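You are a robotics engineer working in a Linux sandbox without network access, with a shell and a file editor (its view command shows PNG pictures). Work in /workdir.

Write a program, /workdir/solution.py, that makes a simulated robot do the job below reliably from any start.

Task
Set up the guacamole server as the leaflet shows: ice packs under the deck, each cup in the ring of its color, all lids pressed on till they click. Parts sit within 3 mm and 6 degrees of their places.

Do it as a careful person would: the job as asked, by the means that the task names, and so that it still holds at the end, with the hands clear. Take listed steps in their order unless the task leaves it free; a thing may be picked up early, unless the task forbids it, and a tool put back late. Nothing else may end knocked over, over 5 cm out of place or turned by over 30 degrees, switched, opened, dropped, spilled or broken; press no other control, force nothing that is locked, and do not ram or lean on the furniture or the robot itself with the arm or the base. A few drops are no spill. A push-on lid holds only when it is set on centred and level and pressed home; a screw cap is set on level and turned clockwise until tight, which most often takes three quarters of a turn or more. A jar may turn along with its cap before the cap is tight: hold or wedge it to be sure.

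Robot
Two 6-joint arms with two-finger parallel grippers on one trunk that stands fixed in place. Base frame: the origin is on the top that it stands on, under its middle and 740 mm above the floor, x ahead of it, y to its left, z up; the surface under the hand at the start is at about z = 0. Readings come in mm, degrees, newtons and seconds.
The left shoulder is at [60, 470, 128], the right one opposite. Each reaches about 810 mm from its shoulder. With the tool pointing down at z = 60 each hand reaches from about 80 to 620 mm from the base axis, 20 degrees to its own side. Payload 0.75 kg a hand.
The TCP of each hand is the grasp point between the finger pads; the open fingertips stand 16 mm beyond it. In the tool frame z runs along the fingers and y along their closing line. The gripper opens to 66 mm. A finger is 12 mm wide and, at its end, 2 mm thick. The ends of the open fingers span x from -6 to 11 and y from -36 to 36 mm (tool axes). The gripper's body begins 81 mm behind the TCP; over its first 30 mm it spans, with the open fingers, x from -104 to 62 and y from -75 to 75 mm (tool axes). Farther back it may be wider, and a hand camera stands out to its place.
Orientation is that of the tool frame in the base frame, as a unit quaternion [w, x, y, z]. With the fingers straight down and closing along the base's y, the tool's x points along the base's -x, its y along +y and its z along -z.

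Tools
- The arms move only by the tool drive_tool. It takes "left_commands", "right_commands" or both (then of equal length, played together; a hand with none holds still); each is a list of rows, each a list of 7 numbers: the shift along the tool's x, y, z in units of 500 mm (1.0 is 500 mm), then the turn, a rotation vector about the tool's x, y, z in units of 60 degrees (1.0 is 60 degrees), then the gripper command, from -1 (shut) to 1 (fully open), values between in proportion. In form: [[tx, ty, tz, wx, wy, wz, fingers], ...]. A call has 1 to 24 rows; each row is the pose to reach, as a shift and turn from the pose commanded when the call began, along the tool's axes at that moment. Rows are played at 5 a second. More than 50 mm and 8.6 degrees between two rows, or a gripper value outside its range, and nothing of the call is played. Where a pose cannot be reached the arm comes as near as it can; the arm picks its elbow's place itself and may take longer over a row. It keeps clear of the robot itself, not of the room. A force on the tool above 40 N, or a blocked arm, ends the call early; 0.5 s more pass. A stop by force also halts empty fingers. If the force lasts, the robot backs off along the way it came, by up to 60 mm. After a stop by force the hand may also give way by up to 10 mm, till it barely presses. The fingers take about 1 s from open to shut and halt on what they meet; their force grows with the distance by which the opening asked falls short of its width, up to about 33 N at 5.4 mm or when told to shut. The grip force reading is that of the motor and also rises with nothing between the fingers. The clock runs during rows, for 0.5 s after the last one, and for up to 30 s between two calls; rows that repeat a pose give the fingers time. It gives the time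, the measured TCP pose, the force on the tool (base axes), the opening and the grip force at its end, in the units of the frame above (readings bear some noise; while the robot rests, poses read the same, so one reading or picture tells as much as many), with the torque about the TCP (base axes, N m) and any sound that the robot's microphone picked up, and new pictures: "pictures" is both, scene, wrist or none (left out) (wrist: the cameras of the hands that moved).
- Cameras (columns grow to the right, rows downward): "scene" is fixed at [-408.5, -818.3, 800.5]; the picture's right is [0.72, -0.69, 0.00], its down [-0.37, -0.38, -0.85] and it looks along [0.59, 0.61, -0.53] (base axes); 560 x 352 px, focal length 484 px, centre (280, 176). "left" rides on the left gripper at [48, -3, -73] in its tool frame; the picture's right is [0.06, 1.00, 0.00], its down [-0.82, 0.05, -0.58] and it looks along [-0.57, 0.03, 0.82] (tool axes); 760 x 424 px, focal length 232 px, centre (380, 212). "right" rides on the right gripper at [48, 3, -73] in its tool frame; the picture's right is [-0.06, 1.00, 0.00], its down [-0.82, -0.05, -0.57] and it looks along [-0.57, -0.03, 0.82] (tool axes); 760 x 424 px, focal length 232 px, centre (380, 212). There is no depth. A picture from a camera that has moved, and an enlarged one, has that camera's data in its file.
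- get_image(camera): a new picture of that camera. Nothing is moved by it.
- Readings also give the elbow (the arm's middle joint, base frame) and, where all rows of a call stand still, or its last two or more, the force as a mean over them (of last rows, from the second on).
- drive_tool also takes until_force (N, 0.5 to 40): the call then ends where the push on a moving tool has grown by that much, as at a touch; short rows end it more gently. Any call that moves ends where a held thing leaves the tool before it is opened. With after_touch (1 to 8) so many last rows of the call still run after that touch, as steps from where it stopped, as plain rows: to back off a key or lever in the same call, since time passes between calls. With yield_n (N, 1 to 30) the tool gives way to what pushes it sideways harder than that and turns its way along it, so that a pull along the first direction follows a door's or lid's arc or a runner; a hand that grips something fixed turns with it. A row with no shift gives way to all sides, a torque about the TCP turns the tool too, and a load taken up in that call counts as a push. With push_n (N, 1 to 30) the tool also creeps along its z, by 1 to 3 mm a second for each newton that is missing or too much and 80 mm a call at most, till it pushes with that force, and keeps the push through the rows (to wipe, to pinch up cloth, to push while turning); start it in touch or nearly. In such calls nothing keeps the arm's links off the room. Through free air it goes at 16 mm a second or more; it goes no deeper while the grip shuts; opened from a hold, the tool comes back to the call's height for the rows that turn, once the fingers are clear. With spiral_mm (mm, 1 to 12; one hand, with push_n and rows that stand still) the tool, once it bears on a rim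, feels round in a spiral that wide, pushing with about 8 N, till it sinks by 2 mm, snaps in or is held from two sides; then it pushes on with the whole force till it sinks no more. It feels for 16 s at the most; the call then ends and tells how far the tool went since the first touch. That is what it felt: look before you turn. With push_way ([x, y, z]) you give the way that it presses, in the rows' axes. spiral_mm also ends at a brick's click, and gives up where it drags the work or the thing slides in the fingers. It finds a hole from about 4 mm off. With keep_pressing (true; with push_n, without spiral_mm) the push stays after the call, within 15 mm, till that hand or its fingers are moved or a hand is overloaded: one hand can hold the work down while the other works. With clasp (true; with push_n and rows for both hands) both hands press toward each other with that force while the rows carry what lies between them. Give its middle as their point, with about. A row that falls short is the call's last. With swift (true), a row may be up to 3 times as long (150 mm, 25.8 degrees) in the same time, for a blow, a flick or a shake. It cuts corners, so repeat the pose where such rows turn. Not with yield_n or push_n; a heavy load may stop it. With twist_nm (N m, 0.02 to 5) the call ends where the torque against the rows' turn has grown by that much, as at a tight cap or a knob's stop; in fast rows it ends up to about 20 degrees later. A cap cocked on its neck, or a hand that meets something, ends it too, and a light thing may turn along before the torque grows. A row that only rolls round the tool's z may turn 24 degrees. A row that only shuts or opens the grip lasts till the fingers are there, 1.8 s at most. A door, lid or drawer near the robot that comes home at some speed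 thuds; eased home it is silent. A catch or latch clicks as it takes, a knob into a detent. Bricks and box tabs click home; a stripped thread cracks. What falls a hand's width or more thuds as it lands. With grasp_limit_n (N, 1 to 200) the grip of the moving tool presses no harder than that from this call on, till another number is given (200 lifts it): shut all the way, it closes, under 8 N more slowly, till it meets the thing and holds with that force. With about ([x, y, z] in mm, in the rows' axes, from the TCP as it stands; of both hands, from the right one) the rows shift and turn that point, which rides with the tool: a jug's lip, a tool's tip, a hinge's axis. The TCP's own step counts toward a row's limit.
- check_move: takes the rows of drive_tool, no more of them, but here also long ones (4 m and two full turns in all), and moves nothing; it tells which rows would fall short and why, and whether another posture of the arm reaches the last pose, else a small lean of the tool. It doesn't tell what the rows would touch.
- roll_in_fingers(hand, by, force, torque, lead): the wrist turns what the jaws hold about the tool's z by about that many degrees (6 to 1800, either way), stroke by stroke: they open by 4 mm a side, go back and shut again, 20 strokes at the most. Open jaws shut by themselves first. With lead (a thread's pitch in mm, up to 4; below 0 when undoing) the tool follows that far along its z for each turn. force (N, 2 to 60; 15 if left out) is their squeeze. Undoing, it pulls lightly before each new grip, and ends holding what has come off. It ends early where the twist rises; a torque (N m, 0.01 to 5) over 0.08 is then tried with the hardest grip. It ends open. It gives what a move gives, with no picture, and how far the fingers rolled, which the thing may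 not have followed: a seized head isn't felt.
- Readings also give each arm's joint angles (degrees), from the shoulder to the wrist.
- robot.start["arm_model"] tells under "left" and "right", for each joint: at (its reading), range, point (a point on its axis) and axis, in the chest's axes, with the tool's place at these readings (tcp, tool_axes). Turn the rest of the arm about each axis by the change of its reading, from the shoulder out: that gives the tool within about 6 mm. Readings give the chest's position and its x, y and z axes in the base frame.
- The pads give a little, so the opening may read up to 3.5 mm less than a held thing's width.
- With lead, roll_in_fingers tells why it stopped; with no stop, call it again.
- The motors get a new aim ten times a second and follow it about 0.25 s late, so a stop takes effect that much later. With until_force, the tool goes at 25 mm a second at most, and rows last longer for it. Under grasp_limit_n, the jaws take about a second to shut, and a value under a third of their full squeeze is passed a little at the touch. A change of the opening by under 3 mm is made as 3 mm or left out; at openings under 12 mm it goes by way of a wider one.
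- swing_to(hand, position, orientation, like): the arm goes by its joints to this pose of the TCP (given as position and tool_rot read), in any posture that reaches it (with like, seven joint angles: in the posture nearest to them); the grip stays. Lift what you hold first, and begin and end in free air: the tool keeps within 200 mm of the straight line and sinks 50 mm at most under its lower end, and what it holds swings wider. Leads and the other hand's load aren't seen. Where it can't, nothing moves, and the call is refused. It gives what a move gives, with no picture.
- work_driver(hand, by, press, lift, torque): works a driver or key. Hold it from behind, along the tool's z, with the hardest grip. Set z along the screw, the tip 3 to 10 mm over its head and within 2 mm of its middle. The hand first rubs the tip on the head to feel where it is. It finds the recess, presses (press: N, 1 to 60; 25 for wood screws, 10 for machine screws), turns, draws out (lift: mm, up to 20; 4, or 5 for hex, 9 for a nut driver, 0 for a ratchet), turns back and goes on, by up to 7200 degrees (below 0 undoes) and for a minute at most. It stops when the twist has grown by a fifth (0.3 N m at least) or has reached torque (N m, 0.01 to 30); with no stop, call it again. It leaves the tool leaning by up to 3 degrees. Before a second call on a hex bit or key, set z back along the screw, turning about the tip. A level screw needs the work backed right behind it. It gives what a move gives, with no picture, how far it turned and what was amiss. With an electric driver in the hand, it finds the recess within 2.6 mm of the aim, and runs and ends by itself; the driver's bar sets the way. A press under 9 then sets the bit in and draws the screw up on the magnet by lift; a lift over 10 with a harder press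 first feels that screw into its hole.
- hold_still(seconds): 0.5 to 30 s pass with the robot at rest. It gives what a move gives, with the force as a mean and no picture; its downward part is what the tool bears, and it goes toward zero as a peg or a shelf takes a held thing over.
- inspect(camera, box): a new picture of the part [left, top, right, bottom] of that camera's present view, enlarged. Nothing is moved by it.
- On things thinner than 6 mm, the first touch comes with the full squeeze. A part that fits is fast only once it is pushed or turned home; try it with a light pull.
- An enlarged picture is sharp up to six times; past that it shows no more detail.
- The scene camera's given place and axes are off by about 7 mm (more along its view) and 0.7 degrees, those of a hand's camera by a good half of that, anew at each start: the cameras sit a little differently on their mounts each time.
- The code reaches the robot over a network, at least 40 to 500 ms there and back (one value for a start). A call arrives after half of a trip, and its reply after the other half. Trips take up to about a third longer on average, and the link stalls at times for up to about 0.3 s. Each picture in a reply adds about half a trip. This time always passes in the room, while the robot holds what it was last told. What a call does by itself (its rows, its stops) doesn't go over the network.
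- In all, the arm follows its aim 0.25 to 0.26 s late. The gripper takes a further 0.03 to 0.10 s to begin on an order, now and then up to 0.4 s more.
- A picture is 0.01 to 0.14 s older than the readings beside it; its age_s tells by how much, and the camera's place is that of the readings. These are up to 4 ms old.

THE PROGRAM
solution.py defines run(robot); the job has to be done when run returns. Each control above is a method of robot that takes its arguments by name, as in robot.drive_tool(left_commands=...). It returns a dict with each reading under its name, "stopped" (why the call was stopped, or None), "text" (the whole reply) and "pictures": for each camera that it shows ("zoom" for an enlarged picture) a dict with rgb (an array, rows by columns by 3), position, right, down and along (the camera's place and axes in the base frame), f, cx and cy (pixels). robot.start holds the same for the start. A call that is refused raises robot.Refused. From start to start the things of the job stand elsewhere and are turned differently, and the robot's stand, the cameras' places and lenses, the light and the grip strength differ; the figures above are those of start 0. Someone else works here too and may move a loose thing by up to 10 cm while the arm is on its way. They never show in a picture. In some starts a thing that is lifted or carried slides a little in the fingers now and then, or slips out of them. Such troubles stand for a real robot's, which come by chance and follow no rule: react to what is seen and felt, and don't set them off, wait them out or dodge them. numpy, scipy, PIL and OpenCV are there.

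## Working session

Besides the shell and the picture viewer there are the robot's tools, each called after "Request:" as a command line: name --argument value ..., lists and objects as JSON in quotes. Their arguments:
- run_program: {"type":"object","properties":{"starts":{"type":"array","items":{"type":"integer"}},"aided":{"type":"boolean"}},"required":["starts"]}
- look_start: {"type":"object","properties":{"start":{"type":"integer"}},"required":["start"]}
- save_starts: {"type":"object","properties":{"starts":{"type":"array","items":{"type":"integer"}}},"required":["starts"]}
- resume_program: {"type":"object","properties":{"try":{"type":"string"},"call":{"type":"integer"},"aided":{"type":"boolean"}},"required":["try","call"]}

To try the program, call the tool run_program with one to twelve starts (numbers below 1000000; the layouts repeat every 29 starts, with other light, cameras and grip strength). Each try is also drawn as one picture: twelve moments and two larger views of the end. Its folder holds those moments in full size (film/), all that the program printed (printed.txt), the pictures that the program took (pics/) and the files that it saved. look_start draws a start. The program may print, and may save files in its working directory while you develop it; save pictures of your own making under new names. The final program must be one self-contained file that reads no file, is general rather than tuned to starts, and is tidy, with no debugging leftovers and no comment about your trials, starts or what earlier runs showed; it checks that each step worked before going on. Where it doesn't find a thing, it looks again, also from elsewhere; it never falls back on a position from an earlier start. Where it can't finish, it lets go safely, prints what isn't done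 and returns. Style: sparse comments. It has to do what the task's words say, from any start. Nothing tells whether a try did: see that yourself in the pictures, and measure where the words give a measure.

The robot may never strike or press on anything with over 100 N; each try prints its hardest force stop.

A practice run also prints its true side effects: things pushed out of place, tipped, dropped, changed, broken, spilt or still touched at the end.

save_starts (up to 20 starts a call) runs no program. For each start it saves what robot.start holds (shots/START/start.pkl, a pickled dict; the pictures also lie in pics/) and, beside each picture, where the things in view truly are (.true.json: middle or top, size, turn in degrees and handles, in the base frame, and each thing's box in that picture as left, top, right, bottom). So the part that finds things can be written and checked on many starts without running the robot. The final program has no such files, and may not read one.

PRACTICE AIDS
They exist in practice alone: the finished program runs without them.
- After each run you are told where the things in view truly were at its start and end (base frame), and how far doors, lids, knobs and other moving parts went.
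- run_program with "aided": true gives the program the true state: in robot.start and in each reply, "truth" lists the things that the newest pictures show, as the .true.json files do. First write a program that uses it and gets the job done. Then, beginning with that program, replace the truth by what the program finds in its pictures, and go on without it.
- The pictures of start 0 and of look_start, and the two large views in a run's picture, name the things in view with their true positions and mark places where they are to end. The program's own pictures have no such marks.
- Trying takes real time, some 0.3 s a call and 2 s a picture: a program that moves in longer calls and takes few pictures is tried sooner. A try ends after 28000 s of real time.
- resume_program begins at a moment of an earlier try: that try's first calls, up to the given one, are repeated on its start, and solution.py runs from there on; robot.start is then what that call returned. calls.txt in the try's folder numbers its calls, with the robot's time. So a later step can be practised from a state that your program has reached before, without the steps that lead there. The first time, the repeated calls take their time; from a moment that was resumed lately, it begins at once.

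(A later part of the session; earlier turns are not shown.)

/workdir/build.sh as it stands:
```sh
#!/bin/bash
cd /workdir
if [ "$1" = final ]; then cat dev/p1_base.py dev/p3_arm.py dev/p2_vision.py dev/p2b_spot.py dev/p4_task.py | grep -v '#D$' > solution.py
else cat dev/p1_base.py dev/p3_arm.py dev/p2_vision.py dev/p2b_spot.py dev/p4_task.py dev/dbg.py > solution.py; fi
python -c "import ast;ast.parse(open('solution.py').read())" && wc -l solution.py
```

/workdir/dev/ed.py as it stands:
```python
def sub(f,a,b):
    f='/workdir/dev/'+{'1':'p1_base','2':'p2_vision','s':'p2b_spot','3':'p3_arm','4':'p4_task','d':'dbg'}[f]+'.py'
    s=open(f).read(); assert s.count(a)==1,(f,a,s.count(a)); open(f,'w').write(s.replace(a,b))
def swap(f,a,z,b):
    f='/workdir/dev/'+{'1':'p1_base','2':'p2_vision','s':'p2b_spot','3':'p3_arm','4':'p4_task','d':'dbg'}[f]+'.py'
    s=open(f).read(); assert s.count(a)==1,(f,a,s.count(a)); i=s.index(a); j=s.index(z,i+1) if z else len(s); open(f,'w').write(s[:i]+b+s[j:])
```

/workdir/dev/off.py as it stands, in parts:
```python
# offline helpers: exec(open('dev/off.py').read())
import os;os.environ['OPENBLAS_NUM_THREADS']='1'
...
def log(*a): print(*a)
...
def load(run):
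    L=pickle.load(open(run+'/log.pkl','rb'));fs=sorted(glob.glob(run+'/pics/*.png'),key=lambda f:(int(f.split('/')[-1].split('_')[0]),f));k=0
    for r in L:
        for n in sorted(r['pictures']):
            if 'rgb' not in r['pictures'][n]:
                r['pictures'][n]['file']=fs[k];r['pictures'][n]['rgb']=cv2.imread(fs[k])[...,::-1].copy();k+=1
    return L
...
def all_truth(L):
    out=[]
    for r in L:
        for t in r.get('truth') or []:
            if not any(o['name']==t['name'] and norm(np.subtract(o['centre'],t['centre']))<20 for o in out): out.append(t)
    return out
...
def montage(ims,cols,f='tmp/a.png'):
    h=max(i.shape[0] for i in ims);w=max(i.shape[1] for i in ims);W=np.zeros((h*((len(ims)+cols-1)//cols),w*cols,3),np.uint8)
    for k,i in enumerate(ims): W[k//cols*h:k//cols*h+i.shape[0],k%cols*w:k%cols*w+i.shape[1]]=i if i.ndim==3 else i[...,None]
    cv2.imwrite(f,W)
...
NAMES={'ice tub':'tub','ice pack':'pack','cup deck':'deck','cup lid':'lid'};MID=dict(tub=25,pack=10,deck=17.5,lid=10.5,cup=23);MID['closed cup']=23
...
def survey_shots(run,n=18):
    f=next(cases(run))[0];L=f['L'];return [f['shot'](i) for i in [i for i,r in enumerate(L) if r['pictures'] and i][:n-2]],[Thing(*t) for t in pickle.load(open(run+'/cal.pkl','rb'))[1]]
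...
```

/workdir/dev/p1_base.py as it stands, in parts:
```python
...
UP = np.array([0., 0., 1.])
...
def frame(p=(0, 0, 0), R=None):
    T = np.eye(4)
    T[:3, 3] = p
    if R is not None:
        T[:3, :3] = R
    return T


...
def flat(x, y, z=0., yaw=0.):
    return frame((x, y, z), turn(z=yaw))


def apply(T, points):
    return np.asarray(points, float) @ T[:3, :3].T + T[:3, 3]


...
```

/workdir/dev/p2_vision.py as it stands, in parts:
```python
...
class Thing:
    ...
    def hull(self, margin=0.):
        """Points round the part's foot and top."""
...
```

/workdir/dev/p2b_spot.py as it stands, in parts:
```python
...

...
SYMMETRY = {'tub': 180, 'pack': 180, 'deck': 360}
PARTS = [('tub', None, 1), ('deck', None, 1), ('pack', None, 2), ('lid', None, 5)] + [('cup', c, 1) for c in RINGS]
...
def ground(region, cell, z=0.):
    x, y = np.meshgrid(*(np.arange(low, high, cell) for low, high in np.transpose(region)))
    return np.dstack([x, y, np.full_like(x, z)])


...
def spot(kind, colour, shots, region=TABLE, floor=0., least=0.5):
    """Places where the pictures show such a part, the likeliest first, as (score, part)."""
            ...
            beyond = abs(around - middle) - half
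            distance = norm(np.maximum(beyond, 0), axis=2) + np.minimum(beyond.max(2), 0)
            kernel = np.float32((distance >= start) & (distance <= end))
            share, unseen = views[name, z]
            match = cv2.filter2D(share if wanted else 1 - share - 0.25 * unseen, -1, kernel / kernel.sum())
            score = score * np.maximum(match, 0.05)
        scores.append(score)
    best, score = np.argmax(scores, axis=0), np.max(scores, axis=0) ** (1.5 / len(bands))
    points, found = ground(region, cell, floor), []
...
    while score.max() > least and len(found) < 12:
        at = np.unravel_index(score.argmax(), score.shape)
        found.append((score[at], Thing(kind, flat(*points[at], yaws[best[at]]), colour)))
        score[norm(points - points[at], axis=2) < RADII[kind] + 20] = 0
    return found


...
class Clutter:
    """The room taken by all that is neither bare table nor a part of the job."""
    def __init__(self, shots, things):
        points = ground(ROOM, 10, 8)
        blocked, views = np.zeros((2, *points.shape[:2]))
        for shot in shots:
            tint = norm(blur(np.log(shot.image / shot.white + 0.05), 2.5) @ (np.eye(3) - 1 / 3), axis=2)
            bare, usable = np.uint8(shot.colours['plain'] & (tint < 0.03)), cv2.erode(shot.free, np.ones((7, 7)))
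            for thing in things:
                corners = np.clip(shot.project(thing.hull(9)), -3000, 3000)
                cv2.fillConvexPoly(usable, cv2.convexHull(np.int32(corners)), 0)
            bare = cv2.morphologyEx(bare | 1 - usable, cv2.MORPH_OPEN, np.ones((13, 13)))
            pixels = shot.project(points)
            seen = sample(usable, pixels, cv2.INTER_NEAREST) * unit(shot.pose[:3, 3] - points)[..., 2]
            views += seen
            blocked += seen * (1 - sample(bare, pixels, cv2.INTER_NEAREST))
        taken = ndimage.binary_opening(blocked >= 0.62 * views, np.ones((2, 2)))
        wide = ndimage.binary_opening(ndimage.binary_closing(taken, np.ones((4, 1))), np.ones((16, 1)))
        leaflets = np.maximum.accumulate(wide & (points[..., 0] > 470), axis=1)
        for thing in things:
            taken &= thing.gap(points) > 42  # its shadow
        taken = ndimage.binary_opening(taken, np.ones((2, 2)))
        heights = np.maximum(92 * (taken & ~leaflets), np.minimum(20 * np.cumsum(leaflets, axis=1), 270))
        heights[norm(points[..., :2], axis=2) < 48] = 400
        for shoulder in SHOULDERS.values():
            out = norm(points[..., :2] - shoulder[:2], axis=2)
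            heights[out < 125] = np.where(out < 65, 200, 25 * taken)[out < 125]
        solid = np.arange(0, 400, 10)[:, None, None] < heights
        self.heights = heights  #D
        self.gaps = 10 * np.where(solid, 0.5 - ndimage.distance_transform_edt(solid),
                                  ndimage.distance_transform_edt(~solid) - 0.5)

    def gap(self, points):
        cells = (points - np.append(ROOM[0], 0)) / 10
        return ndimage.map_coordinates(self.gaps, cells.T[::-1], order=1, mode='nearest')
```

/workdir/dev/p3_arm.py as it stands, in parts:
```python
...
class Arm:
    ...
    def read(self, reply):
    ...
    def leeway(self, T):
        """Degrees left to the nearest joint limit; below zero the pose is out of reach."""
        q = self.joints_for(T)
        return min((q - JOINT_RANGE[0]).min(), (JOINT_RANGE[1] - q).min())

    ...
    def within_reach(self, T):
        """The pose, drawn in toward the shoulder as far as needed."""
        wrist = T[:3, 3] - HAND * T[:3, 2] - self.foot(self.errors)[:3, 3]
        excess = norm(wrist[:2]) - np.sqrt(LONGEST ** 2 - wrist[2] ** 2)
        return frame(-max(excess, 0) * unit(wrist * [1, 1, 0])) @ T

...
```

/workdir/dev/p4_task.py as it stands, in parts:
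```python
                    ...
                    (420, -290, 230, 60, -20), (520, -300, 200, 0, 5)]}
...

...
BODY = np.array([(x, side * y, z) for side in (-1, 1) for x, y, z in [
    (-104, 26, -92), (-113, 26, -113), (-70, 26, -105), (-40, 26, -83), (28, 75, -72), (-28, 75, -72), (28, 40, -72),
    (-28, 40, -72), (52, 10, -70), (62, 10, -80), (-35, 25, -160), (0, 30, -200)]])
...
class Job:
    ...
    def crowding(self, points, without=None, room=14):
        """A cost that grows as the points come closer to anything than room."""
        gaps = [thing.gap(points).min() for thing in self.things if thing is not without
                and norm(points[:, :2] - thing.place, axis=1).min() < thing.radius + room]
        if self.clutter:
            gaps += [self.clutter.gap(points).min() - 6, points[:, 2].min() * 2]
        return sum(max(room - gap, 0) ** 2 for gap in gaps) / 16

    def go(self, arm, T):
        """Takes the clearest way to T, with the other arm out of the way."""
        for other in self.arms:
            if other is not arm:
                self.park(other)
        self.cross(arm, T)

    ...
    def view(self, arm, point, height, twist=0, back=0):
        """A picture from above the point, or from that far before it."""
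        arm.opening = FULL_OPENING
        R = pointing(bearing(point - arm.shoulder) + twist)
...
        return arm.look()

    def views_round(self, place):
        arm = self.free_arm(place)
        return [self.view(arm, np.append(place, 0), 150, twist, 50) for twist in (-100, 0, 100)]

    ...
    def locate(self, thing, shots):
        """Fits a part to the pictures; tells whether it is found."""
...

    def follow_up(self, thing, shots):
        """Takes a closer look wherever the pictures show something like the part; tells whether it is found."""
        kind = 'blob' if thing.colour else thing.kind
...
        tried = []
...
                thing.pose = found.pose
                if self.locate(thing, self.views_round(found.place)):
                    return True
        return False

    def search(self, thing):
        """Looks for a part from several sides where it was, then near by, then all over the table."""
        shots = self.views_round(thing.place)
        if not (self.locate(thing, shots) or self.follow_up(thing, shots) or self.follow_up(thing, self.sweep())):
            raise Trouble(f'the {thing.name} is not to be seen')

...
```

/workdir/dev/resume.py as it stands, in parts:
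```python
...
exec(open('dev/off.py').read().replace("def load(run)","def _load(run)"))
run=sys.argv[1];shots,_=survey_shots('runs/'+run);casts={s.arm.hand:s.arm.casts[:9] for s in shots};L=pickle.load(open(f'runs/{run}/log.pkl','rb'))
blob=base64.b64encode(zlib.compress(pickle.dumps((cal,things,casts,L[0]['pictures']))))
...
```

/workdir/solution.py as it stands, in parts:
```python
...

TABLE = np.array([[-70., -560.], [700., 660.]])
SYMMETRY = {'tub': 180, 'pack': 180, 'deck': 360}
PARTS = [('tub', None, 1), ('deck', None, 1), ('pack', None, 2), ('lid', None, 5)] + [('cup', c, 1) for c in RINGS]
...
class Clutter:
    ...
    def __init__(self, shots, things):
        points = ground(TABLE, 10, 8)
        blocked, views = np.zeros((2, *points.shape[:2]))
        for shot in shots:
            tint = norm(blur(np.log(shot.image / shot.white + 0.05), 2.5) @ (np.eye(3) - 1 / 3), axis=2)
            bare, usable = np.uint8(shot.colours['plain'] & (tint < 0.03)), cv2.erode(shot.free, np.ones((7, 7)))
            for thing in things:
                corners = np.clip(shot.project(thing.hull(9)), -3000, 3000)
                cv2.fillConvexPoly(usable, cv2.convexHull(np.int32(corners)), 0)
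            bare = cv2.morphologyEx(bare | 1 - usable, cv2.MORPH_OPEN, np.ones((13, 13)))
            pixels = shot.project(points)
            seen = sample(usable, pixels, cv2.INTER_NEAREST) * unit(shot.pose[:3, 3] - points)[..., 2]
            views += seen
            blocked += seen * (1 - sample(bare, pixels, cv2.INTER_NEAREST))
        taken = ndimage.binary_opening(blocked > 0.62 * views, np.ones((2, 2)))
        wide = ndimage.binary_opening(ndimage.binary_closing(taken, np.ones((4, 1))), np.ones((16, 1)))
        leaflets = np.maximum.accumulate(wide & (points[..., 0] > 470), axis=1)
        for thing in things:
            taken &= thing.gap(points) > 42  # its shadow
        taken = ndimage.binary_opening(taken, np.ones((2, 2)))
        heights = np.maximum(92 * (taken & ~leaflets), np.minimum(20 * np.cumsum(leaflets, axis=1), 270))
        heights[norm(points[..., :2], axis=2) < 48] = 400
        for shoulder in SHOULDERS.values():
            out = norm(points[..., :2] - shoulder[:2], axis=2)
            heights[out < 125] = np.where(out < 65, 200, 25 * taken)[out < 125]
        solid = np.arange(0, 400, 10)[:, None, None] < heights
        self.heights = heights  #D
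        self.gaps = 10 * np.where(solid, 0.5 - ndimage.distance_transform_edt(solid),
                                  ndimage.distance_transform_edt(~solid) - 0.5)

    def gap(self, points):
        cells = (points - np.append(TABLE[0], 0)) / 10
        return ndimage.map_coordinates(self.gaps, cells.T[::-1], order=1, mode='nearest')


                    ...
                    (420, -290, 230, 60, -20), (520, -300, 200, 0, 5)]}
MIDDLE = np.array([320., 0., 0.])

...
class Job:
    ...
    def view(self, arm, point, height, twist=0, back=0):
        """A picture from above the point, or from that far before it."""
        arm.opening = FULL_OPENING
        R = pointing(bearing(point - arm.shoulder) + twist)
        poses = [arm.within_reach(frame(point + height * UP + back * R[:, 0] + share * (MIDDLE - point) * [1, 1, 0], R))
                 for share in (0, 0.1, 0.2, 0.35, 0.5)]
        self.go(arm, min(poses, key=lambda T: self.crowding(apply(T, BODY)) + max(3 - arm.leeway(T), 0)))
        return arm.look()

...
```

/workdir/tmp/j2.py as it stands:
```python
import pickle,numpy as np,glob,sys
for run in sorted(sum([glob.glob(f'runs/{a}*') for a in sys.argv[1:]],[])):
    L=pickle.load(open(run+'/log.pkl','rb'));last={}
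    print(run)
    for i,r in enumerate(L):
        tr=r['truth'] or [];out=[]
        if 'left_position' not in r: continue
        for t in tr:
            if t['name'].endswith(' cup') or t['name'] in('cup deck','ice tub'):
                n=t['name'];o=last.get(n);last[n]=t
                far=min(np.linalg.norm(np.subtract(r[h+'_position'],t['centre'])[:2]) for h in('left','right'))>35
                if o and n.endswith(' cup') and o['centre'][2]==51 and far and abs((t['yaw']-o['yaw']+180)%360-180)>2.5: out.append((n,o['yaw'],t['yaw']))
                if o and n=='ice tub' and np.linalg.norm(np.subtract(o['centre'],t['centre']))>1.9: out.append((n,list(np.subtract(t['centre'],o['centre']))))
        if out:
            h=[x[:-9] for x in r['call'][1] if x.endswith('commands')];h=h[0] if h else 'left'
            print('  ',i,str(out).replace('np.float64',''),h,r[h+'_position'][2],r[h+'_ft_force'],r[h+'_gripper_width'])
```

```bash
cd /workdir && cat > tmp/e.py <<'E'
exec(open('dev/ed.py').read())
sub('s',"TABLE = np.array([[-70., -560.], [700., 660.]])\n","ROOM = np.array([[-150., -800.], [760., 800.]])\nTABLE = np.array([[-60., -540.], [690., 660.]])\n")
sub('s',"""    points, found = ground(region, cell, floor), []
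""","""    points, found = ground(region, cell, floor), []
    score *= ((points[..., :2] > region[0] + span) & (points[..., :2] < region[1] - span)).all(2)
""")
sub('s',"ground(TABLE, 10, 8)","ground(ROOM, 10, 8)")
sub('s',"np.append(TABLE[0], 0)","np.append(ROOM[0], 0)")
sub('s',"blocked > 0.62 * views","blocked >= 0.62 * views")
swap('4',"    def follow_up(","    def search(",'''    def follow_up(self, thing, shots):
        """Takes a closer look wherever the pictures show something like the part; tells whether it is found."""
        kind = 'blob' if thing.colour else thing.kind
        sightings = [seen for floor in (0, 45) for seen in spot(kind, thing.colour, shots, floor=floor, least=0.42)]
        known = [self.clutter] + [other for other in self.things if thing not in (other, other.base)]
        tried = []
        for _, found in sorted(sightings, key=lambda seen: -seen[0]):
            middle = apply(found.pose, [26 * UP])
            if len(tried) < 4 and all(other.gap(middle)[0] > 14 for other in known + tried):
                tried.append(found)
                thing.pose = found.pose
                if self.locate(thing, self.views_round(found.place)):
                    return True
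        return False

''')
sub('4',"""        poses = [arm.within_reach(frame(point + height * UP + back * R[:, 0] + share * (MIDDLE - point) * [1, 1, 0], R))
                 for share in (0, 0.1, 0.2, 0.35, 0.5)]
        self.go(arm, min(poses, key=lambda T: self.crowding(apply(T, BODY)) + max(3 - arm.leeway(T), 0)))
""","""        best = point + height * UP + back * R[:, 0]
        poses = [arm.within_reach(frame(best + share * (MIDDLE - best), R)) for share in (0, 0.1, 0.2, 0.35, 0.5, 0.7)]
        self.go(arm, min(poses, key=lambda T: self.crowding(apply(T, BODY), room=30) + max(3 - arm.leeway(T), 0)))
""")
sub('4',"MIDDLE = np.array([320., 0., 0.])","MIDDLE = np.array([320., 0., 200.])")
E
python tmp/e.py; cat > tmp/t4.py <<'E'
exec(open('dev/off.py').read())
ims=[]
for r in sys.argv[1:]:
    shots,things=survey_shots(r,22);H=Clutter(shots,things).heights
    im=cv2.cvtColor(cv2.resize((255-np.minimum(H,250)*.9-20*(H>0)).astype(np.uint8),None,fx=3,fy=3,interpolation=0),cv2.COLOR_GRAY2BGR)
    px=lambda p:np.int32((np.array(p)[...,:2]-ROOM[0])*.3+2)
    for t in things: cv2.polylines(im,[px(t.hull()[:32])],True,(0,150,0))
    for t in all_truth(pickle.load(open(r+'/log.pkl','rb'))[:50]):
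        if t['name'] not in NAMES and not t['name'].endswith(' cup'):
            cv2.putText(im,t['name'].split()[-1][0],tuple(px(t['centre'])+[-4,4]),0,.5,(0,0,255),2)
            if 'leaflet' in t['name']: cv2.polylines(im,[px(apply(flat(*t['centre'][:2],0,t['yaw']),np.array([[1,1,0],[1,-1,0],[-1,-1,0],[-1,1,0]])*t['size']/2))],True,(0,0,255))
    im=np.ascontiguousarray(im.transpose(1,0,2)[::-1,::-1]);cv2.putText(im,r[5:],(2,265),0,.5,(255,0,0));ims.append(im)
montage(ims,3)
E
rm -f tmp/a.png; python tmp/t4.py runs/020_start{0,2,3,4} runs/021*
```

```text
(no output)
```

View /workdir/tmp/a.png

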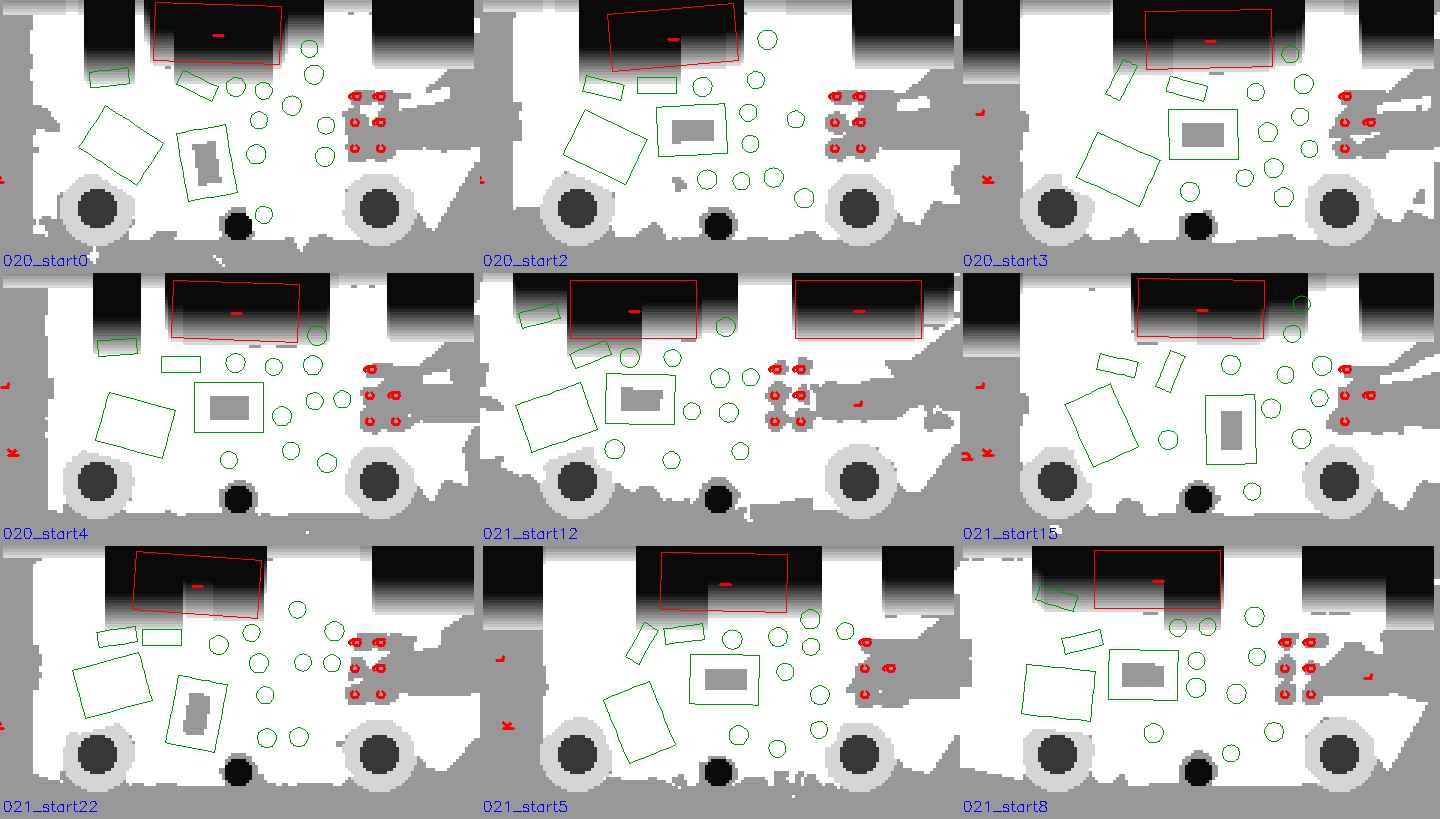

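```bash
cd /workdir && cat > tmp/e.py <<'E'
exec(open('dev/ed.py').read())
sub('s',"blocked >= 0.62 * views","blocked > 0.62 * views")
sub('s',"""        for thing in things:
            taken &= thing.gap(points) > 42  # its shadow
        taken = ndimage.binary_opening(taken, np.ones((2, 2)))
""","""        apart = np.min([thing.gap(points) for thing in things], axis=0)  # the parts shade and hide the table near them
        taken = ndimage.binary_opening(taken & (apart > 42) | (views == 0) & (apart > 90), np.ones((2, 2)))
""")
E
python tmp/e.py; rm -f tmp/a.png; python tmp/t4.py runs/020_start{0,2,3,4} runs/021*
```

```text
(no output)
```

View /workdir/tmp/a.png

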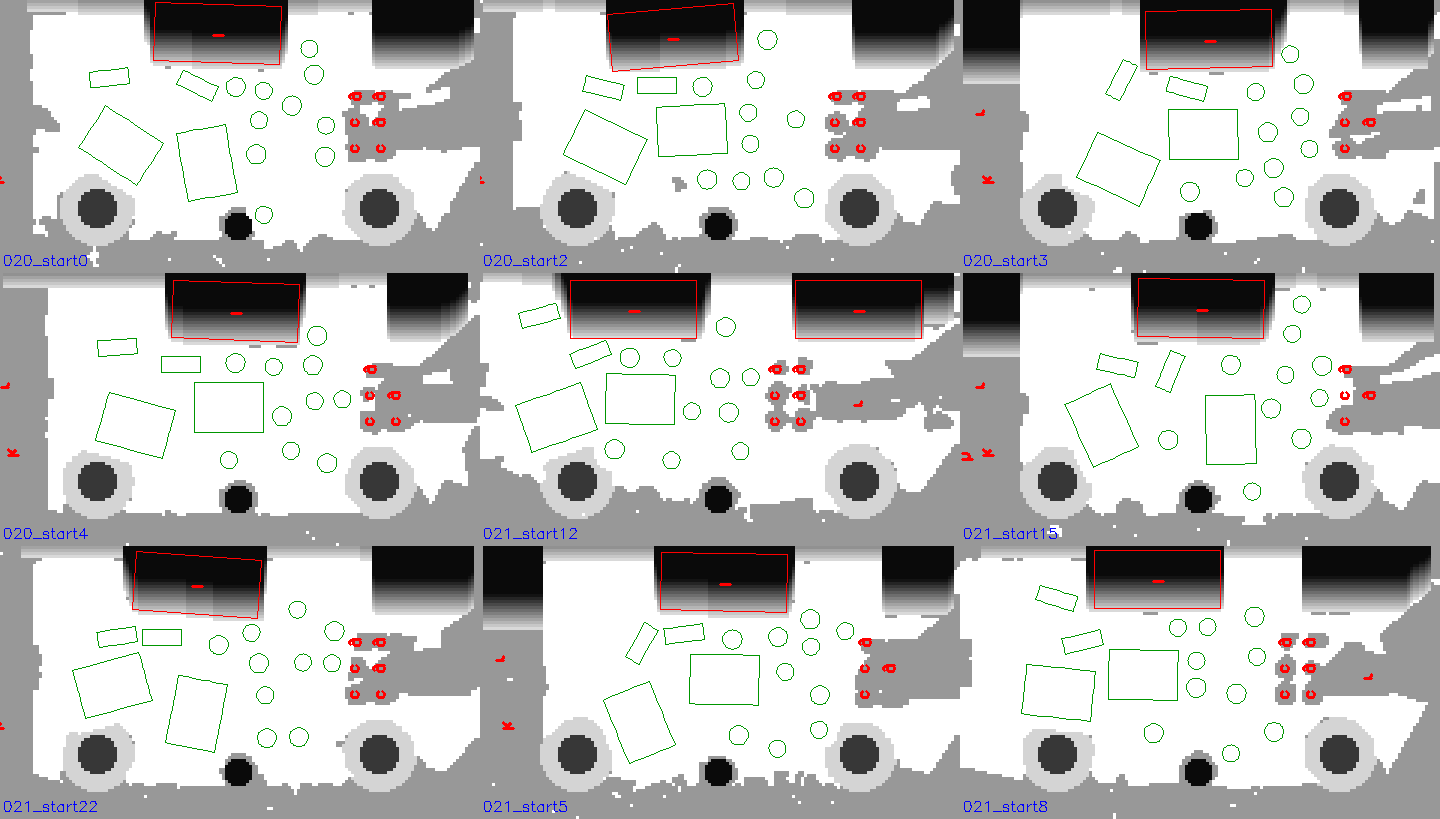

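```bash
cd /workdir && sed -i "s/shots,_=survey_shots('runs\/'+run);/shots,_t=survey_shots('runs\/'+run,22);cal=(cal[0],cal[1],Clutter(shots,_t).heights,cal[3]);/" dev/resume.py && ./build.sh
```

```text
1479 solution.py
```

Request:
run_program --starts '[35,36,38,10,11,13]' --aided true

```text
start 35: the program ran to its end; ended at 894 s after 442 calls; force stops 1, the hardest at 64 N; side effects: none; picture: runs/025_start35/film.png
truly, at the start (base frame, mm): ice tub middle [307.0, -20.0, 25.0], turned -90.0 degrees; ice pack middle [511.0, 305.0, 10.0], turned -62.0 degrees; ice pack middle [443.0, 139.0, 10.0], turned 2.0 degrees; cup deck middle [168.0, 268.0, 18.0], turned -127.0 degrees; green cup middle [149.0, 56.0, 23.0], turned 17.0 degrees; red cup middle [342.0, -391.0, 23.0], turned -175.0 degrees; purple cup middle [154.0, -252.0, 23.0], turned -69.0 degrees; yellow cup middle [51.0, -182.0, 23.0], turned 145.0 degrees; white cup middle [300.0, -280.0, 23.0], turned -150.0 degrees; cup lid middle [467.0, -105.0, 11.0], turned -111.0 degrees; cup lid middle [136.0, -57.0, 11.0], turned 96.0 degrees; cup lid middle [175.0, -366.0, 11.0], turned -118.0 degrees; cup lid middle [430.0, -411.0, 11.0], turned -170.0 degrees; cup lid middle [450.0, -272.0, 11.0], turned -53.0 degrees; tall glass middle [427.0, -498.0, 45.0], turned -90.0 degrees; guacamole server leaflet middle [633.0, -20.0, 133.0], turned -90.0 degrees
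truly, at the end (base frame, mm): ice tub middle [310.0, -17.0, 25.0], turned -91.0 degrees; cup deck middle [310.0, -17.0, 61.0], turned -91.0 degrees; green cup middle [355.0, -17.0, 51.0], turned 107.0 degrees; red cup middle [357.0, 55.0, 51.0], turned -24.0 degrees; purple cup middle [355.0, -89.0, 51.0], turned 170.0 degrees; yellow cup middle [278.0, 56.0, 51.0], turned 120.0 degrees; white cup middle [277.0, -89.0, 51.0], turned -102.0 degrees; cup lid middle [357.0, 55.0, 78.0], turned -95.0 degrees; cup lid middle [278.0, 56.0, 78.0], turned 96.0 degrees; cup lid middle [355.0, -89.0, 78.0], turned -102.0 degrees; cup lid middle [277.0, -89.0, 78.0], turned -167.0 degrees; cup lid middle [355.0, -17.0, 78.0], turned -22.0 degrees; pit collar middle [254.0, -493.0, 12.0], turned -90.0 degrees; tall glass middle [342.0, -580.0, 45.0], turned -90.0 degrees; pit collar middle [342.0, -493.0, 12.0], turned -90.0 degrees; tall glass middle [427.0, -498.0, 45.0], turned -90.0 degrees
Trying again: the pack does not sit right
Trying again: the right hand was stopped: stopped in row 1 (right hand): the force on the tool passed its limit at 64 N (the readings are from after the stop); the commanded pose is now the measured one
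The server is set up.

start 36: the program ran to its end; ended at 1001 s after 488 calls; force stops 0; side effects: none; picture: runs/025_start36/film.png
truly, at the start (base frame, mm): ice tub middle [301.0, -16.0, 25.0], turned -90.0 degrees; ice pack middle [407.0, 262.0, 10.0], turned -72.0 degrees; ice pack middle [469.0, 38.0, 10.0], turned 4.0 degrees; cup deck middle [198.0, 269.0, 18.0], turned 74.0 degrees; green cup middle [302.0, -183.0, 23.0], turned -6.0 degrees; red cup middle [332.0, -412.0, 23.0], turned 69.0 degrees; purple cup middle [559.0, -287.0, 23.0], turned -15.0 degrees; yellow cup middle [424.0, -193.0, 23.0], turned -25.0 degrees; white cup middle [291.0, -302.0, 23.0], turned -86.0 degrees; cup lid middle [68.0, -147.0, 11.0], turned 81.0 degrees; cup lid middle [132.0, 49.0, 11.0], turned 57.0 degrees; cup lid middle [198.0, -364.0, 11.0], turned 26.0 degrees; cup lid middle [542.0, -393.0, 11.0], turned -29.0 degrees; cup lid middle [444.0, -83.0, 11.0], turned -90.0 degrees; tall glass middle [427.0, -498.0, 45.0], turned -90.0 degrees; pit collar middle [342.0, -493.0, 12.0], turned -90.0 degrees
truly, at the end (base frame, mm): ice tub middle [301.0, -16.0, 25.0], turned -90.0 degrees; cup deck middle [300.0, -15.0, 61.0], turned -90.0 degrees; green cup middle [345.0, -15.0, 51.0], turned -6.0 degrees; red cup middle [345.0, 58.0, 51.0], turned -127.0 degrees; purple cup middle [345.0, -87.0, 51.0], turned 14.0 degrees; yellow cup middle [266.0, 57.0, 51.0], turned 6.0 degrees; white cup middle [266.0, -87.0, 51.0], turned -72.0 degrees; cup lid middle [345.0, -15.0, 78.0], turned 52.0 degrees; cup lid middle [266.0, 57.0, 78.0], turned 12.0 degrees; cup lid middle [345.0, -87.0, 78.0], turned 40.0 degrees; cup lid middle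 [266.0, -87.0, 78.0], turned 15.0 degrees; cup lid middle [345.0, 58.0, 78.0], turned -61.0 degrees; pit collar middle [254.0, -493.0, 12.0], turned -90.0 degrees; pit collar middle [342.0, -493.0, 12.0], turned -90.0 degrees; tall glass middle [342.0, -580.0, 45.0], turned -90.0 degrees; tall glass middle [427.0, -498.0, 45.0], turned -90.0 degrees
Trying again: the fingers met something above the pack
Trying again: the pack does not sit right
The server is set up.

start 38: the program ran to its end; ended at 769 s after 437 calls; force stops 0; side effects: none; picture: runs/025_start38/film.png
truly, at the start (base frame, mm): ice tub middle [310.0, 103.0, 25.0], turned -89.0 degrees; ice pack middle [476.0, 454.0, 10.0], turned 83.0 degrees; ice pack middle [120.0, 178.0, 10.0], turned -130.0 degrees; cup deck middle [302.0, 449.0, 18.0], turned 90.0 degrees; green cup middle [345.0, -150.0, 23.0], turned -160.0 degrees; red cup middle [290.0, -264.0, 23.0], turned 145.0 degrees; purple cup middle [169.0, -70.0, 23.0], turned 97.0 degrees; yellow cup middle [339.0, -66.0, 23.0], turned -92.0 degrees; white cup middle [447.0, -214.0, 23.0], turned -74.0 degrees; cup lid middle [145.0, 53.0, 11.0], turned 139.0 degrees; cup lid middle [104.0, -177.0, 11.0], turned 172.0 degrees; cup lid middle [109.0, -286.0, 11.0], turned -41.0 degrees; cup lid middle [545.0, -303.0, 11.0], turned -54.0 degrees; cup lid middle [449.0, -27.0, 11.0], turned -93.0 degrees; guacamole server leaflet middle [638.0, 88.0, 133.0], turned -91.0 degrees; tall glass middle [427.0, -398.0, 45.0], turned -90.0 degrees
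truly, at the end (base frame, mm): ice tub middle [310.0, 103.0, 25.0], turned -88.0 degrees; cup deck middle [309.0, 104.0, 61.0], turned -88.0 degrees; green cup middle [354.0, 105.0, 51.0], turned 53.0 degrees; red cup middle [352.0, 176.0, 51.0], turned -152.0 degrees; purple cup middle [358.0, 32.0, 51.0], turned 130.0 degrees; yellow cup middle [273.0, 174.0, 51.0], turned -87.0 degrees; white cup middle [279.0, 31.0, 51.0], turned -56.0 degrees; cup lid middle [273.0, 174.0, 78.0], turned 98.0 degrees; cup lid middle [354.0, 105.0, 78.0], turned -156.0 degrees; cup lid middle [279.0, 31.0, 78.0], turned -55.0 degrees; cup lid middle [358.0, 32.0, 78.0], turned -18.0 degrees; cup lid middle [352.0, 176.0, 78.0], turned -76.0 degrees; tall glass middle [342.0, -480.0, 45.0], turned -90.0 degrees; pit collar middle [254.0, -480.0, 12.0], turned -90.0 degrees; tall glass middle [427.0, -480.0, 45.0], turned -90.0 degrees; pit collar middle [254.0, -393.0, 12.0], turned -90.0 degrees
Trying again: the fingers met something above the lid
The server is set up.

start 10: the program ran to its end; ended at 1035 s after 477 calls; force stops 0; side effects: none; picture: runs/025_start10/film.png
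truly, at the start (base frame, mm): ice tub middle [210.0, 57.0, 25.0], turned -88.0 degrees; ice pack middle [547.0, 449.0, 10.0], turned -47.0 degrees; ice pack middle [455.0, 246.0, 10.0], turned 13.0 degrees; cup deck middle [305.0, 483.0, 18.0], turned 56.0 degrees; green cup middle [359.0, -88.0, 23.0], turned -64.0 degrees; red cup middle [113.0, -169.0, 23.0], turned 131.0 degrees; purple cup middle [342.0, -176.0, 23.0], turned -103.0 degrees; yellow cup middle [473.0, -73.0, 23.0], turned 24.0 degrees; white cup middle [557.0, -230.0, 23.0], turned 179.0 degrees; cup lid middle [73.0, -283.0, 11.0], turned -135.0 degrees; cup lid middle [216.0, -133.0, 11.0], turned -95.0 degrees; cup lid middle [283.0, -290.0, 11.0], turned 134.0 degrees; cup lid middle [452.0, -188.0, 11.0], turned -79.0 degrees; cup lid middle [389.0, 93.0, 11.0], turned -94.0 degrees; guacamole server leaflet middle [633.0, 80.0, 133.0], turned -90.0 degrees; pit collar middle [342.0, -393.0, 12.0], turned -90.0 degrees
truly, at the end (base frame, mm): ice tub middle [210.0, 57.0, 25.0], turned -88.0 degrees; cup deck middle [210.0, 56.0, 61.0], turned -88.0 degrees; green cup middle [256.0, 58.0, 51.0], turned -46.0 degrees; red cup middle [253.0, 130.0, 51.0], turned 132.0 degrees; purple cup middle [257.0, -14.0, 51.0], turned -101.0 degrees; yellow cup middle [174.0, 127.0, 51.0], turned 43.0 degrees; white cup middle [180.0, -18.0, 51.0], turned -149.0 degrees; cup lid middle [180.0, -18.0, 78.0], turned -176.0 degrees; cup lid middle [174.0, 127.0, 78.0], turned -81.0 degrees; cup lid middle [257.0, -14.0, 78.0], turned 153.0 degrees; cup lid middle [256.0, 58.0, 78.0], turned -49.0 degrees; cup lid middle [253.0, 130.0, 78.0], turned -106.0 degrees; tall glass middle [342.0, -480.0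, 45.0], turned -90.0 degrees; pit collar middle [254.0, -480.0, 12.0], turned -90.0 degrees; tall glass middle [427.0, -480.0, 45.0], turned -90.0 degrees; pit collar middle [254.0, -393.0, 12.0], turned -90.0 degrees
Trying again: the fingers met something above the lid
Trying again: the fingers met something above the lid
The server is set up.

start 11: the program ran to its end; ended at 911 s after 437 calls; force stops 0; side effects: none; picture: runs/025_start11/film.png
truly, at the start (base frame, mm): ice tub middle [306.0, 93.0, 25.0], turned -96.0 degrees; ice pack middle [426.0, 361.0, 10.0], turned 3.0 degrees; ice pack middle [479.0, 208.0, 10.0], turned -1.0 degrees; cup deck middle [255.0, 388.0, 18.0], turned -115.0 degrees; green cup middle [331.0, -102.0, 23.0], turned -82.0 degrees; red cup middle [335.0, -274.0, 23.0], turned -89.0 degrees; purple cup middle [559.0, -240.0, 23.0], turned 143.0 degrees; yellow cup middle [444.0, -143.0, 23.0], turned 145.0 degrees; white cup middle [302.0, -187.0, 23.0], turned -79.0 degrees; cup lid middle [133.0, 78.0, 11.0], turned 7.0 degrees; cup lid middle [117.0, -65.0, 11.0], turned -97.0 degrees; cup lid middle [205.0, -195.0, 11.0], turned -119.0 degrees; cup lid middle [465.0, 68.0, 11.0], turned -66.0 degrees; guacamole server leaflet middle [633.0, 80.0, 133.0], turned -90.0 degrees; pit collar middle [342.0, -393.0, 12.0], turned -90.0 degrees; tall glass middle [427.0, -398.0, 45.0], turned -90.0 degrees
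truly, at the end (base frame, mm): ice tub middle [307.0, 95.0, 25.0], turned -96.0 degrees; cup deck middle [307.0, 95.0, 61.0], turned -96.0 degrees; green cup middle [352.0, 90.0, 51.0], turned -132.0 degrees; red cup middle [360.0, 161.0, 51.0], turned -34.0 degrees; purple cup middle [346.0, 19.0, 51.0], turned 155.0 degrees; yellow cup middle [282.0, 170.0, 51.0], turned 173.0 degrees; white cup middle [267.0, 27.0, 51.0], turned -96.0 degrees; cup lid middle [282.0, 170.0, 78.0], turned 61.0 degrees; cup lid middle [352.0, 90.0, 78.0], turned -85.0 degrees; cup lid middle [267.0, 27.0, 78.0], turned -110.0 degrees; cup lid middle [346.0, 19.0, 78.0], turned -21.0 degrees; cup lid middle [360.0, 161.0, 78.0], turned -72.0 degrees; tall glass middle [342.0, -480.0, 45.0], turned -90.0 degrees; pit collar middle [254.0, -480.0, 12.0], turned -90.0 degrees; tall glass middle [427.0, -480.0, 45.0], turned -90.0 degrees; pit collar middle [254.0, -393.0, 12.0], turned -90.0 degrees
Trying again: the fingers missed the green cup
The server is set up.

start 13: the program ran to its end; ended at 830 s after 423 calls; force stops 0; side effects: none; picture: runs/025_start13/film.png
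truly, at the start (base frame, mm): ice tub middle [307.0, -20.0, 25.0], turned -90.0 degrees; ice pack middle [421.0, 331.0, 10.0], turned 96.0 degrees; ice pack middle [458.0, 88.0, 10.0], turned 6.0 degrees; cup deck middle [198.0, 251.0, 18.0], turned 20.0 degrees; green cup middle [322.0, -199.0, 23.0], turned -92.0 degrees; red cup middle [117.0, 18.0, 23.0], turned 54.0 degrees; purple cup middle [461.0, -189.0, 23.0], turned 78.0 degrees; yellow cup middle [541.0, -291.0, 23.0], turned -103.0 degrees; white cup middle [450.0, -331.0, 23.0], turned -66.0 degrees; cup lid middle [210.0, -207.0, 11.0], turned 51.0 degrees; cup lid middle [350.0, -290.0, 11.0], turned -79.0 degrees; cup lid middle [97.0, -277.0, 11.0], turned -2.0 degrees; cup lid middle [627.0, -344.0, 11.0], turned 5.0 degrees; cup lid middle [457.0, -78.0, 11.0], turned -106.0 degrees; tall glass middle [427.0, -498.0, 45.0], turned -90.0 degrees; pit collar middle [342.0, -493.0, 12.0], turned -90.0 degrees
truly, at the end (base frame, mm): ice tub middle [303.0, 42.0, 25.0], turned -89.0 degrees; cup deck middle [303.0, 43.0, 61.0], turned -90.0 degrees; green cup middle [348.0, 42.0, 51.0], turned -78.0 degrees; red cup middle [350.0, 115.0, 51.0], turned 40.0 degrees; purple cup middle [349.0, -29.0, 51.0], turned 80.0 degrees; yellow cup middle [270.0, 114.0, 51.0], turned -87.0 degrees; white cup middle [270.0, -30.0, 51.0], turned -20.0 degrees; cup lid middle [270.0, 114.0, 78.0], turned 65.0 degrees; cup lid middle [348.0, 42.0, 78.0], turned -51.0 degrees; cup lid middle [349.0, -29.0, 78.0], turned -14.0 degrees; cup lid middle [270.0, -30.0, 78.0], turned 49.0 degrees; cup lid middle [350.0, 115.0, 78.0], turned -106.0 degrees; tall glass middle [342.0, -580.0, 45.0], turned -90.0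 degrees; pit collar middle [254.0, -493.0, 12.0], turned -90.0 degrees; pit collar middle [342.0, -493.0, 12.0], turned -90.0 degrees; tall glass middle [427.0, -498.0, 45.0], turned -90.0 degrees
Trying again: the fingers met something above the lid
The server is set up.
```

```bash
cd /workdir && python dev/sum.py 025; python tmp/j2.py 025 | cut -c1-160
```

```text
== 025_start10 Trying again: the fingers met something above the lid
Trying again: the fingers met something above the lid
The server is set up. | packs [(0, 0, 0, 0), (0, 1, 0, 0)] snaps 5 downs [2, 1, 5, 5] relays 0 maxF 28 [477 1034s] cpu 58.8
[42 96s] ODD missing ['a lid']
[91 243s] survey err [0.8 1.6 1.5 1.4 1. 1.8 0.9 1.6 0.5 1.9 0.8 3.1 0.2 3.1]
[234 544s] locate2 white cup 0.54 [-1.2 -1.1 0.9 -0.1 0.1 1.5] err [ 1.5 -2.7 0.9] tilt 0 0.2
[242 564s] locate2 white cup 0.7 [-1.1 -0.8 2.1 -1. 0.1 2.1] err [ 1.6 -2.1 2.1] tilt 0 1.0
[251 590s] TRUE SLIDE white cup [ 3.7 0.1 23.2] tilt 2 [181.0, -17.0, 110.0] w 55.8
[380 838s] TROUBLE the fingers met something above the lid
[427 931s] TROUBLE the fingers met something above the lid
== 025_start11 Trying again: the fingers missed the green cup
The server is set up. | packs [(0, -1, 0, 0), (0, -1, 0, 0)] snaps 5 downs [2, 2, 6, 5] relays 1 maxF 23 [437 911s] cpu 54.54
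  MOVED 195 434 green cup 194 [331.0, -102.0, 23.0] -> [405.0, -91.0, 23.0] 0
[108 261s] TRUE SLIDE deck [-17.5 -0.5 16.9] tilt 4 [306.0, 94.0, 83.0] w 11.4
[199 442s] TROUBLE the fingers missed the green cup
[209 468s] locate2 green cup 0.26 [ 56.8 -18. 43.8 -56.1 43.6 91.9] err [-21.9 -8.9 31.2] tilt 0 62.6
[209 468s] locate2 green cup 0.27 [ 58.2 -17.3 42. -55.6 42.7 93.8] err [-20.8 -8.5 29.8] tilt 0 61.5
[209 468s] locate2 green cup 0.2 [ 50.3 1.1 -1.4 -11.8 10.1 61. ] err [-22.4 -3.7 -2.4] tilt 0 14.9
[209 468s] locate2 green cup 0.22 [49.1 4.1 -0.7 -7.7 9.4 60.8] err [-23.1 -2.2 -1.3] tilt 0 11.6
[209 468s] locate green cup 0.0 [0. 0. 0. 0. 0. 0.] err [-73.8 -10.3 -0.2] tilt 0 0.0
[209 468s] locate green cup 0.0 [0. 0. 0. 0. 0. 0.] err [-73.8 -10.3 -0.2] tilt 0 0.0
[209 468s] locate2 green cup 0.8 [73.9 11.7 -0.4 0. 0. 0.3] err [ 0.2 0.8 -0.5] tilt 0 0.1
== 025_start13 Trying again: the fingers met something above the lid
The server is set up. | packs [(-1, -1, 0, 0), (0, 1, 0, 0)] snaps 5 downs [2, 1, 5, 5] relays 0 maxF 25 [423 830s] cpu 47.67
  MOVED 52 138 ice tub 51 [307.0, -20.0, 25.0] -> [303.0, 42.0, 25.0] 0
[51 131s] survey err [0.7 0.9 0.5 0.3 1.5 0.9 1.1 0.7 3.6 0.6 1.2 0.4 1. 0.8]
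[66 168s] locate tub 0.19 [-3.2 -0. 0. 0. 0. 0.3] err [ 0.4 -61.5 0. ] tilt 0 0.0
[74 190s] locate tub 0.41 [ -3.4 -11.5 -0.2 -0. -0.3 0.5] err [ 0. -72.9 -0.2] tilt 0 0.3
[74 190s] locate tub 0.41 [ -3.3 -11.4 -0.3 0. -0.5 0.5] err [ 0. -72.8 -0.3] tilt 0 0.5
[74 190s] locate2 tub 0.95 [-4.7 62.3 -0.1 0.1 -0.3 0.6] err [-0.7 0.8 -0.1] tilt 0 0.3
[322 652s] TROUBLE the fingers met something above the lid
== 025_start35 Trying again: the pack does not sit right
Trying again: the right hand was stopped: stopped in row 1 (right hand): the force on the tool passed its li | packs [(1, 0, 0, 0), (0, -1, 0, 0)] snaps 5 downs [5, 1, 5, 5] relays 0 maxF 29 [442 894s] cpu 46.92
[93 227s] SITS pack 0.97 5.08 6.14 ODD
[96 233s] SITS pack 0.99 5.11 6.61 ODD
[96 233s] TROUBLE the pack does not sit right
[316 662s] stopped right stopped in row 1 (right hand): the force on the tool passed its limit at 64 N (the readings are from after the stop); the commanded pose is now t
[316 662s] TROUBLE the right hand was stopped: stopped in row 1 (right hand): the force on the tool passed its limit at 64 N (the readings are from after the stop); the c
== 025_start36 Trying again: the fingers met something above the pack
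Trying again: the pack does not sit right
The server is set up. | packs [(-1, -1, 0, 0), (1, -1, 0, 0)] snaps 5 downs [6, 1, 5, 5] relays 0 maxF 27 [487 1001s] cpu 52.32
[0 0s] sync refused
[55 152s] TROUBLE the fingers met something above the pack
[131 318s] SITS pack 0.95 5.28 6.99 ODD
[134 325s] SITS pack 0.93 5.2 6.67 ODD
[134 325s] TROUBLE the pack does not sit right
[202 461s] TRUE SLIDE deck [19.9 0.5 17.8] tilt 8 [299.0, -14.0, 96.0] w 11.5
[288 629s] locate2 white cup 0.53 [ 1.2 1.3 0.3 -0.1 0.2 0.2] err [ 0.8 -0.2 0.3] tilt 0 0.2
[296 648s] locate2 white cup 0.67 [ 1. -0.1 0.6 -2.2 0.2 0.1] err [ 0.6 -0.7 0.5] tilt 0 2.2
== 025_start38 Trying again: the fingers met something above the lid
The server is set up. | packs [(0, -2, 0, 0), (1, -1, 0, 0)] snaps 5 downs [2, 1, 5, 5] relays 1 maxF 32 [437 769s] cpu 54.14
  MOVED 53 130 ice pack 52 [120.0, 178.0, 10.0] -> [50.0, 206.0, 10.0] 0
[51 123s] survey err [1.3 1.9 1.3 1.4 3.3 1.2 2.7 2.5 1.6 0.3 1.8 0.5 1.3 0.6]
[53 130s] locate pack 0.05 [-1.8 1.5 0. -0. -0. -0.7] err [ 68.1 -25.2 0. ] tilt 0 0.0
[53 130s] locate2 pack 0.98 [-69.6 26.5 0.2 -0. -0. 1. ] err [0.5 0.7 0.2] tilt 0 0.0
[155 302s] in hand red cup 1.0 [ 1.6 0.2 -2.4 -0.5 1. 0. ] err [ 0.5 -1.3 3. ] tilt 1 1.2
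[216 412s] locate2 white cup 0.4 [ 0. -0.4 0. -0.1 0.1 1.9] err [ 0.8 -1.4 0. ] tilt 0 0.2
[216 412s] locate2 white cup 0.26 [131.3 75.3 -0.1 -0. -0. 1.9] err [133. 72.5 -0.1] tilt 0 0.0
[224 429s] locate2 white cup 0.72 [-0.5 -5. 1.2 -6.7 0.3 -0.7] err [ 0.3 -3.5 1. ] tilt 0 6.7
[234 452s] in hand white cup 0.64 [ 2. -1.1 -1.8 0.7 1.4 -0.1] err [-0.3 -3. 1.4] tilt 8 3.8
[387 686s] TROUBLE the fingers met something above the lid
runs/025_start10
runs/025_start11
   283 [('ice tub', [(0.0), (2.0), (0.0)])] right 72.7 [-4.7, -13.2, 1.5] 55.9
runs/025_start13
   52 [('ice tub', [(-4.0), (62.0), (0.0)])] left 106.8 [7.9, -9.0, 3.0] 65.9
runs/025_start35
   316 [('green cup', 3.0, 21.0), ('purple cup', -84.0, -78.0), ('yellow cup', 115.0, 73.0), ('white cup', -136.0, -148.0)] right 96.3 [-8.2, -14.6, -2.7] 19.5
   317 [('ice tub', [(2.0), (1.0), (0.0)]), ('green cup', 21.0, 108.0), ('purple cup', -78.0, 170.0)] right 96.0 [0.5, 2.2, 0.4] 39.5
runs/025_start36
runs/025_start38
```

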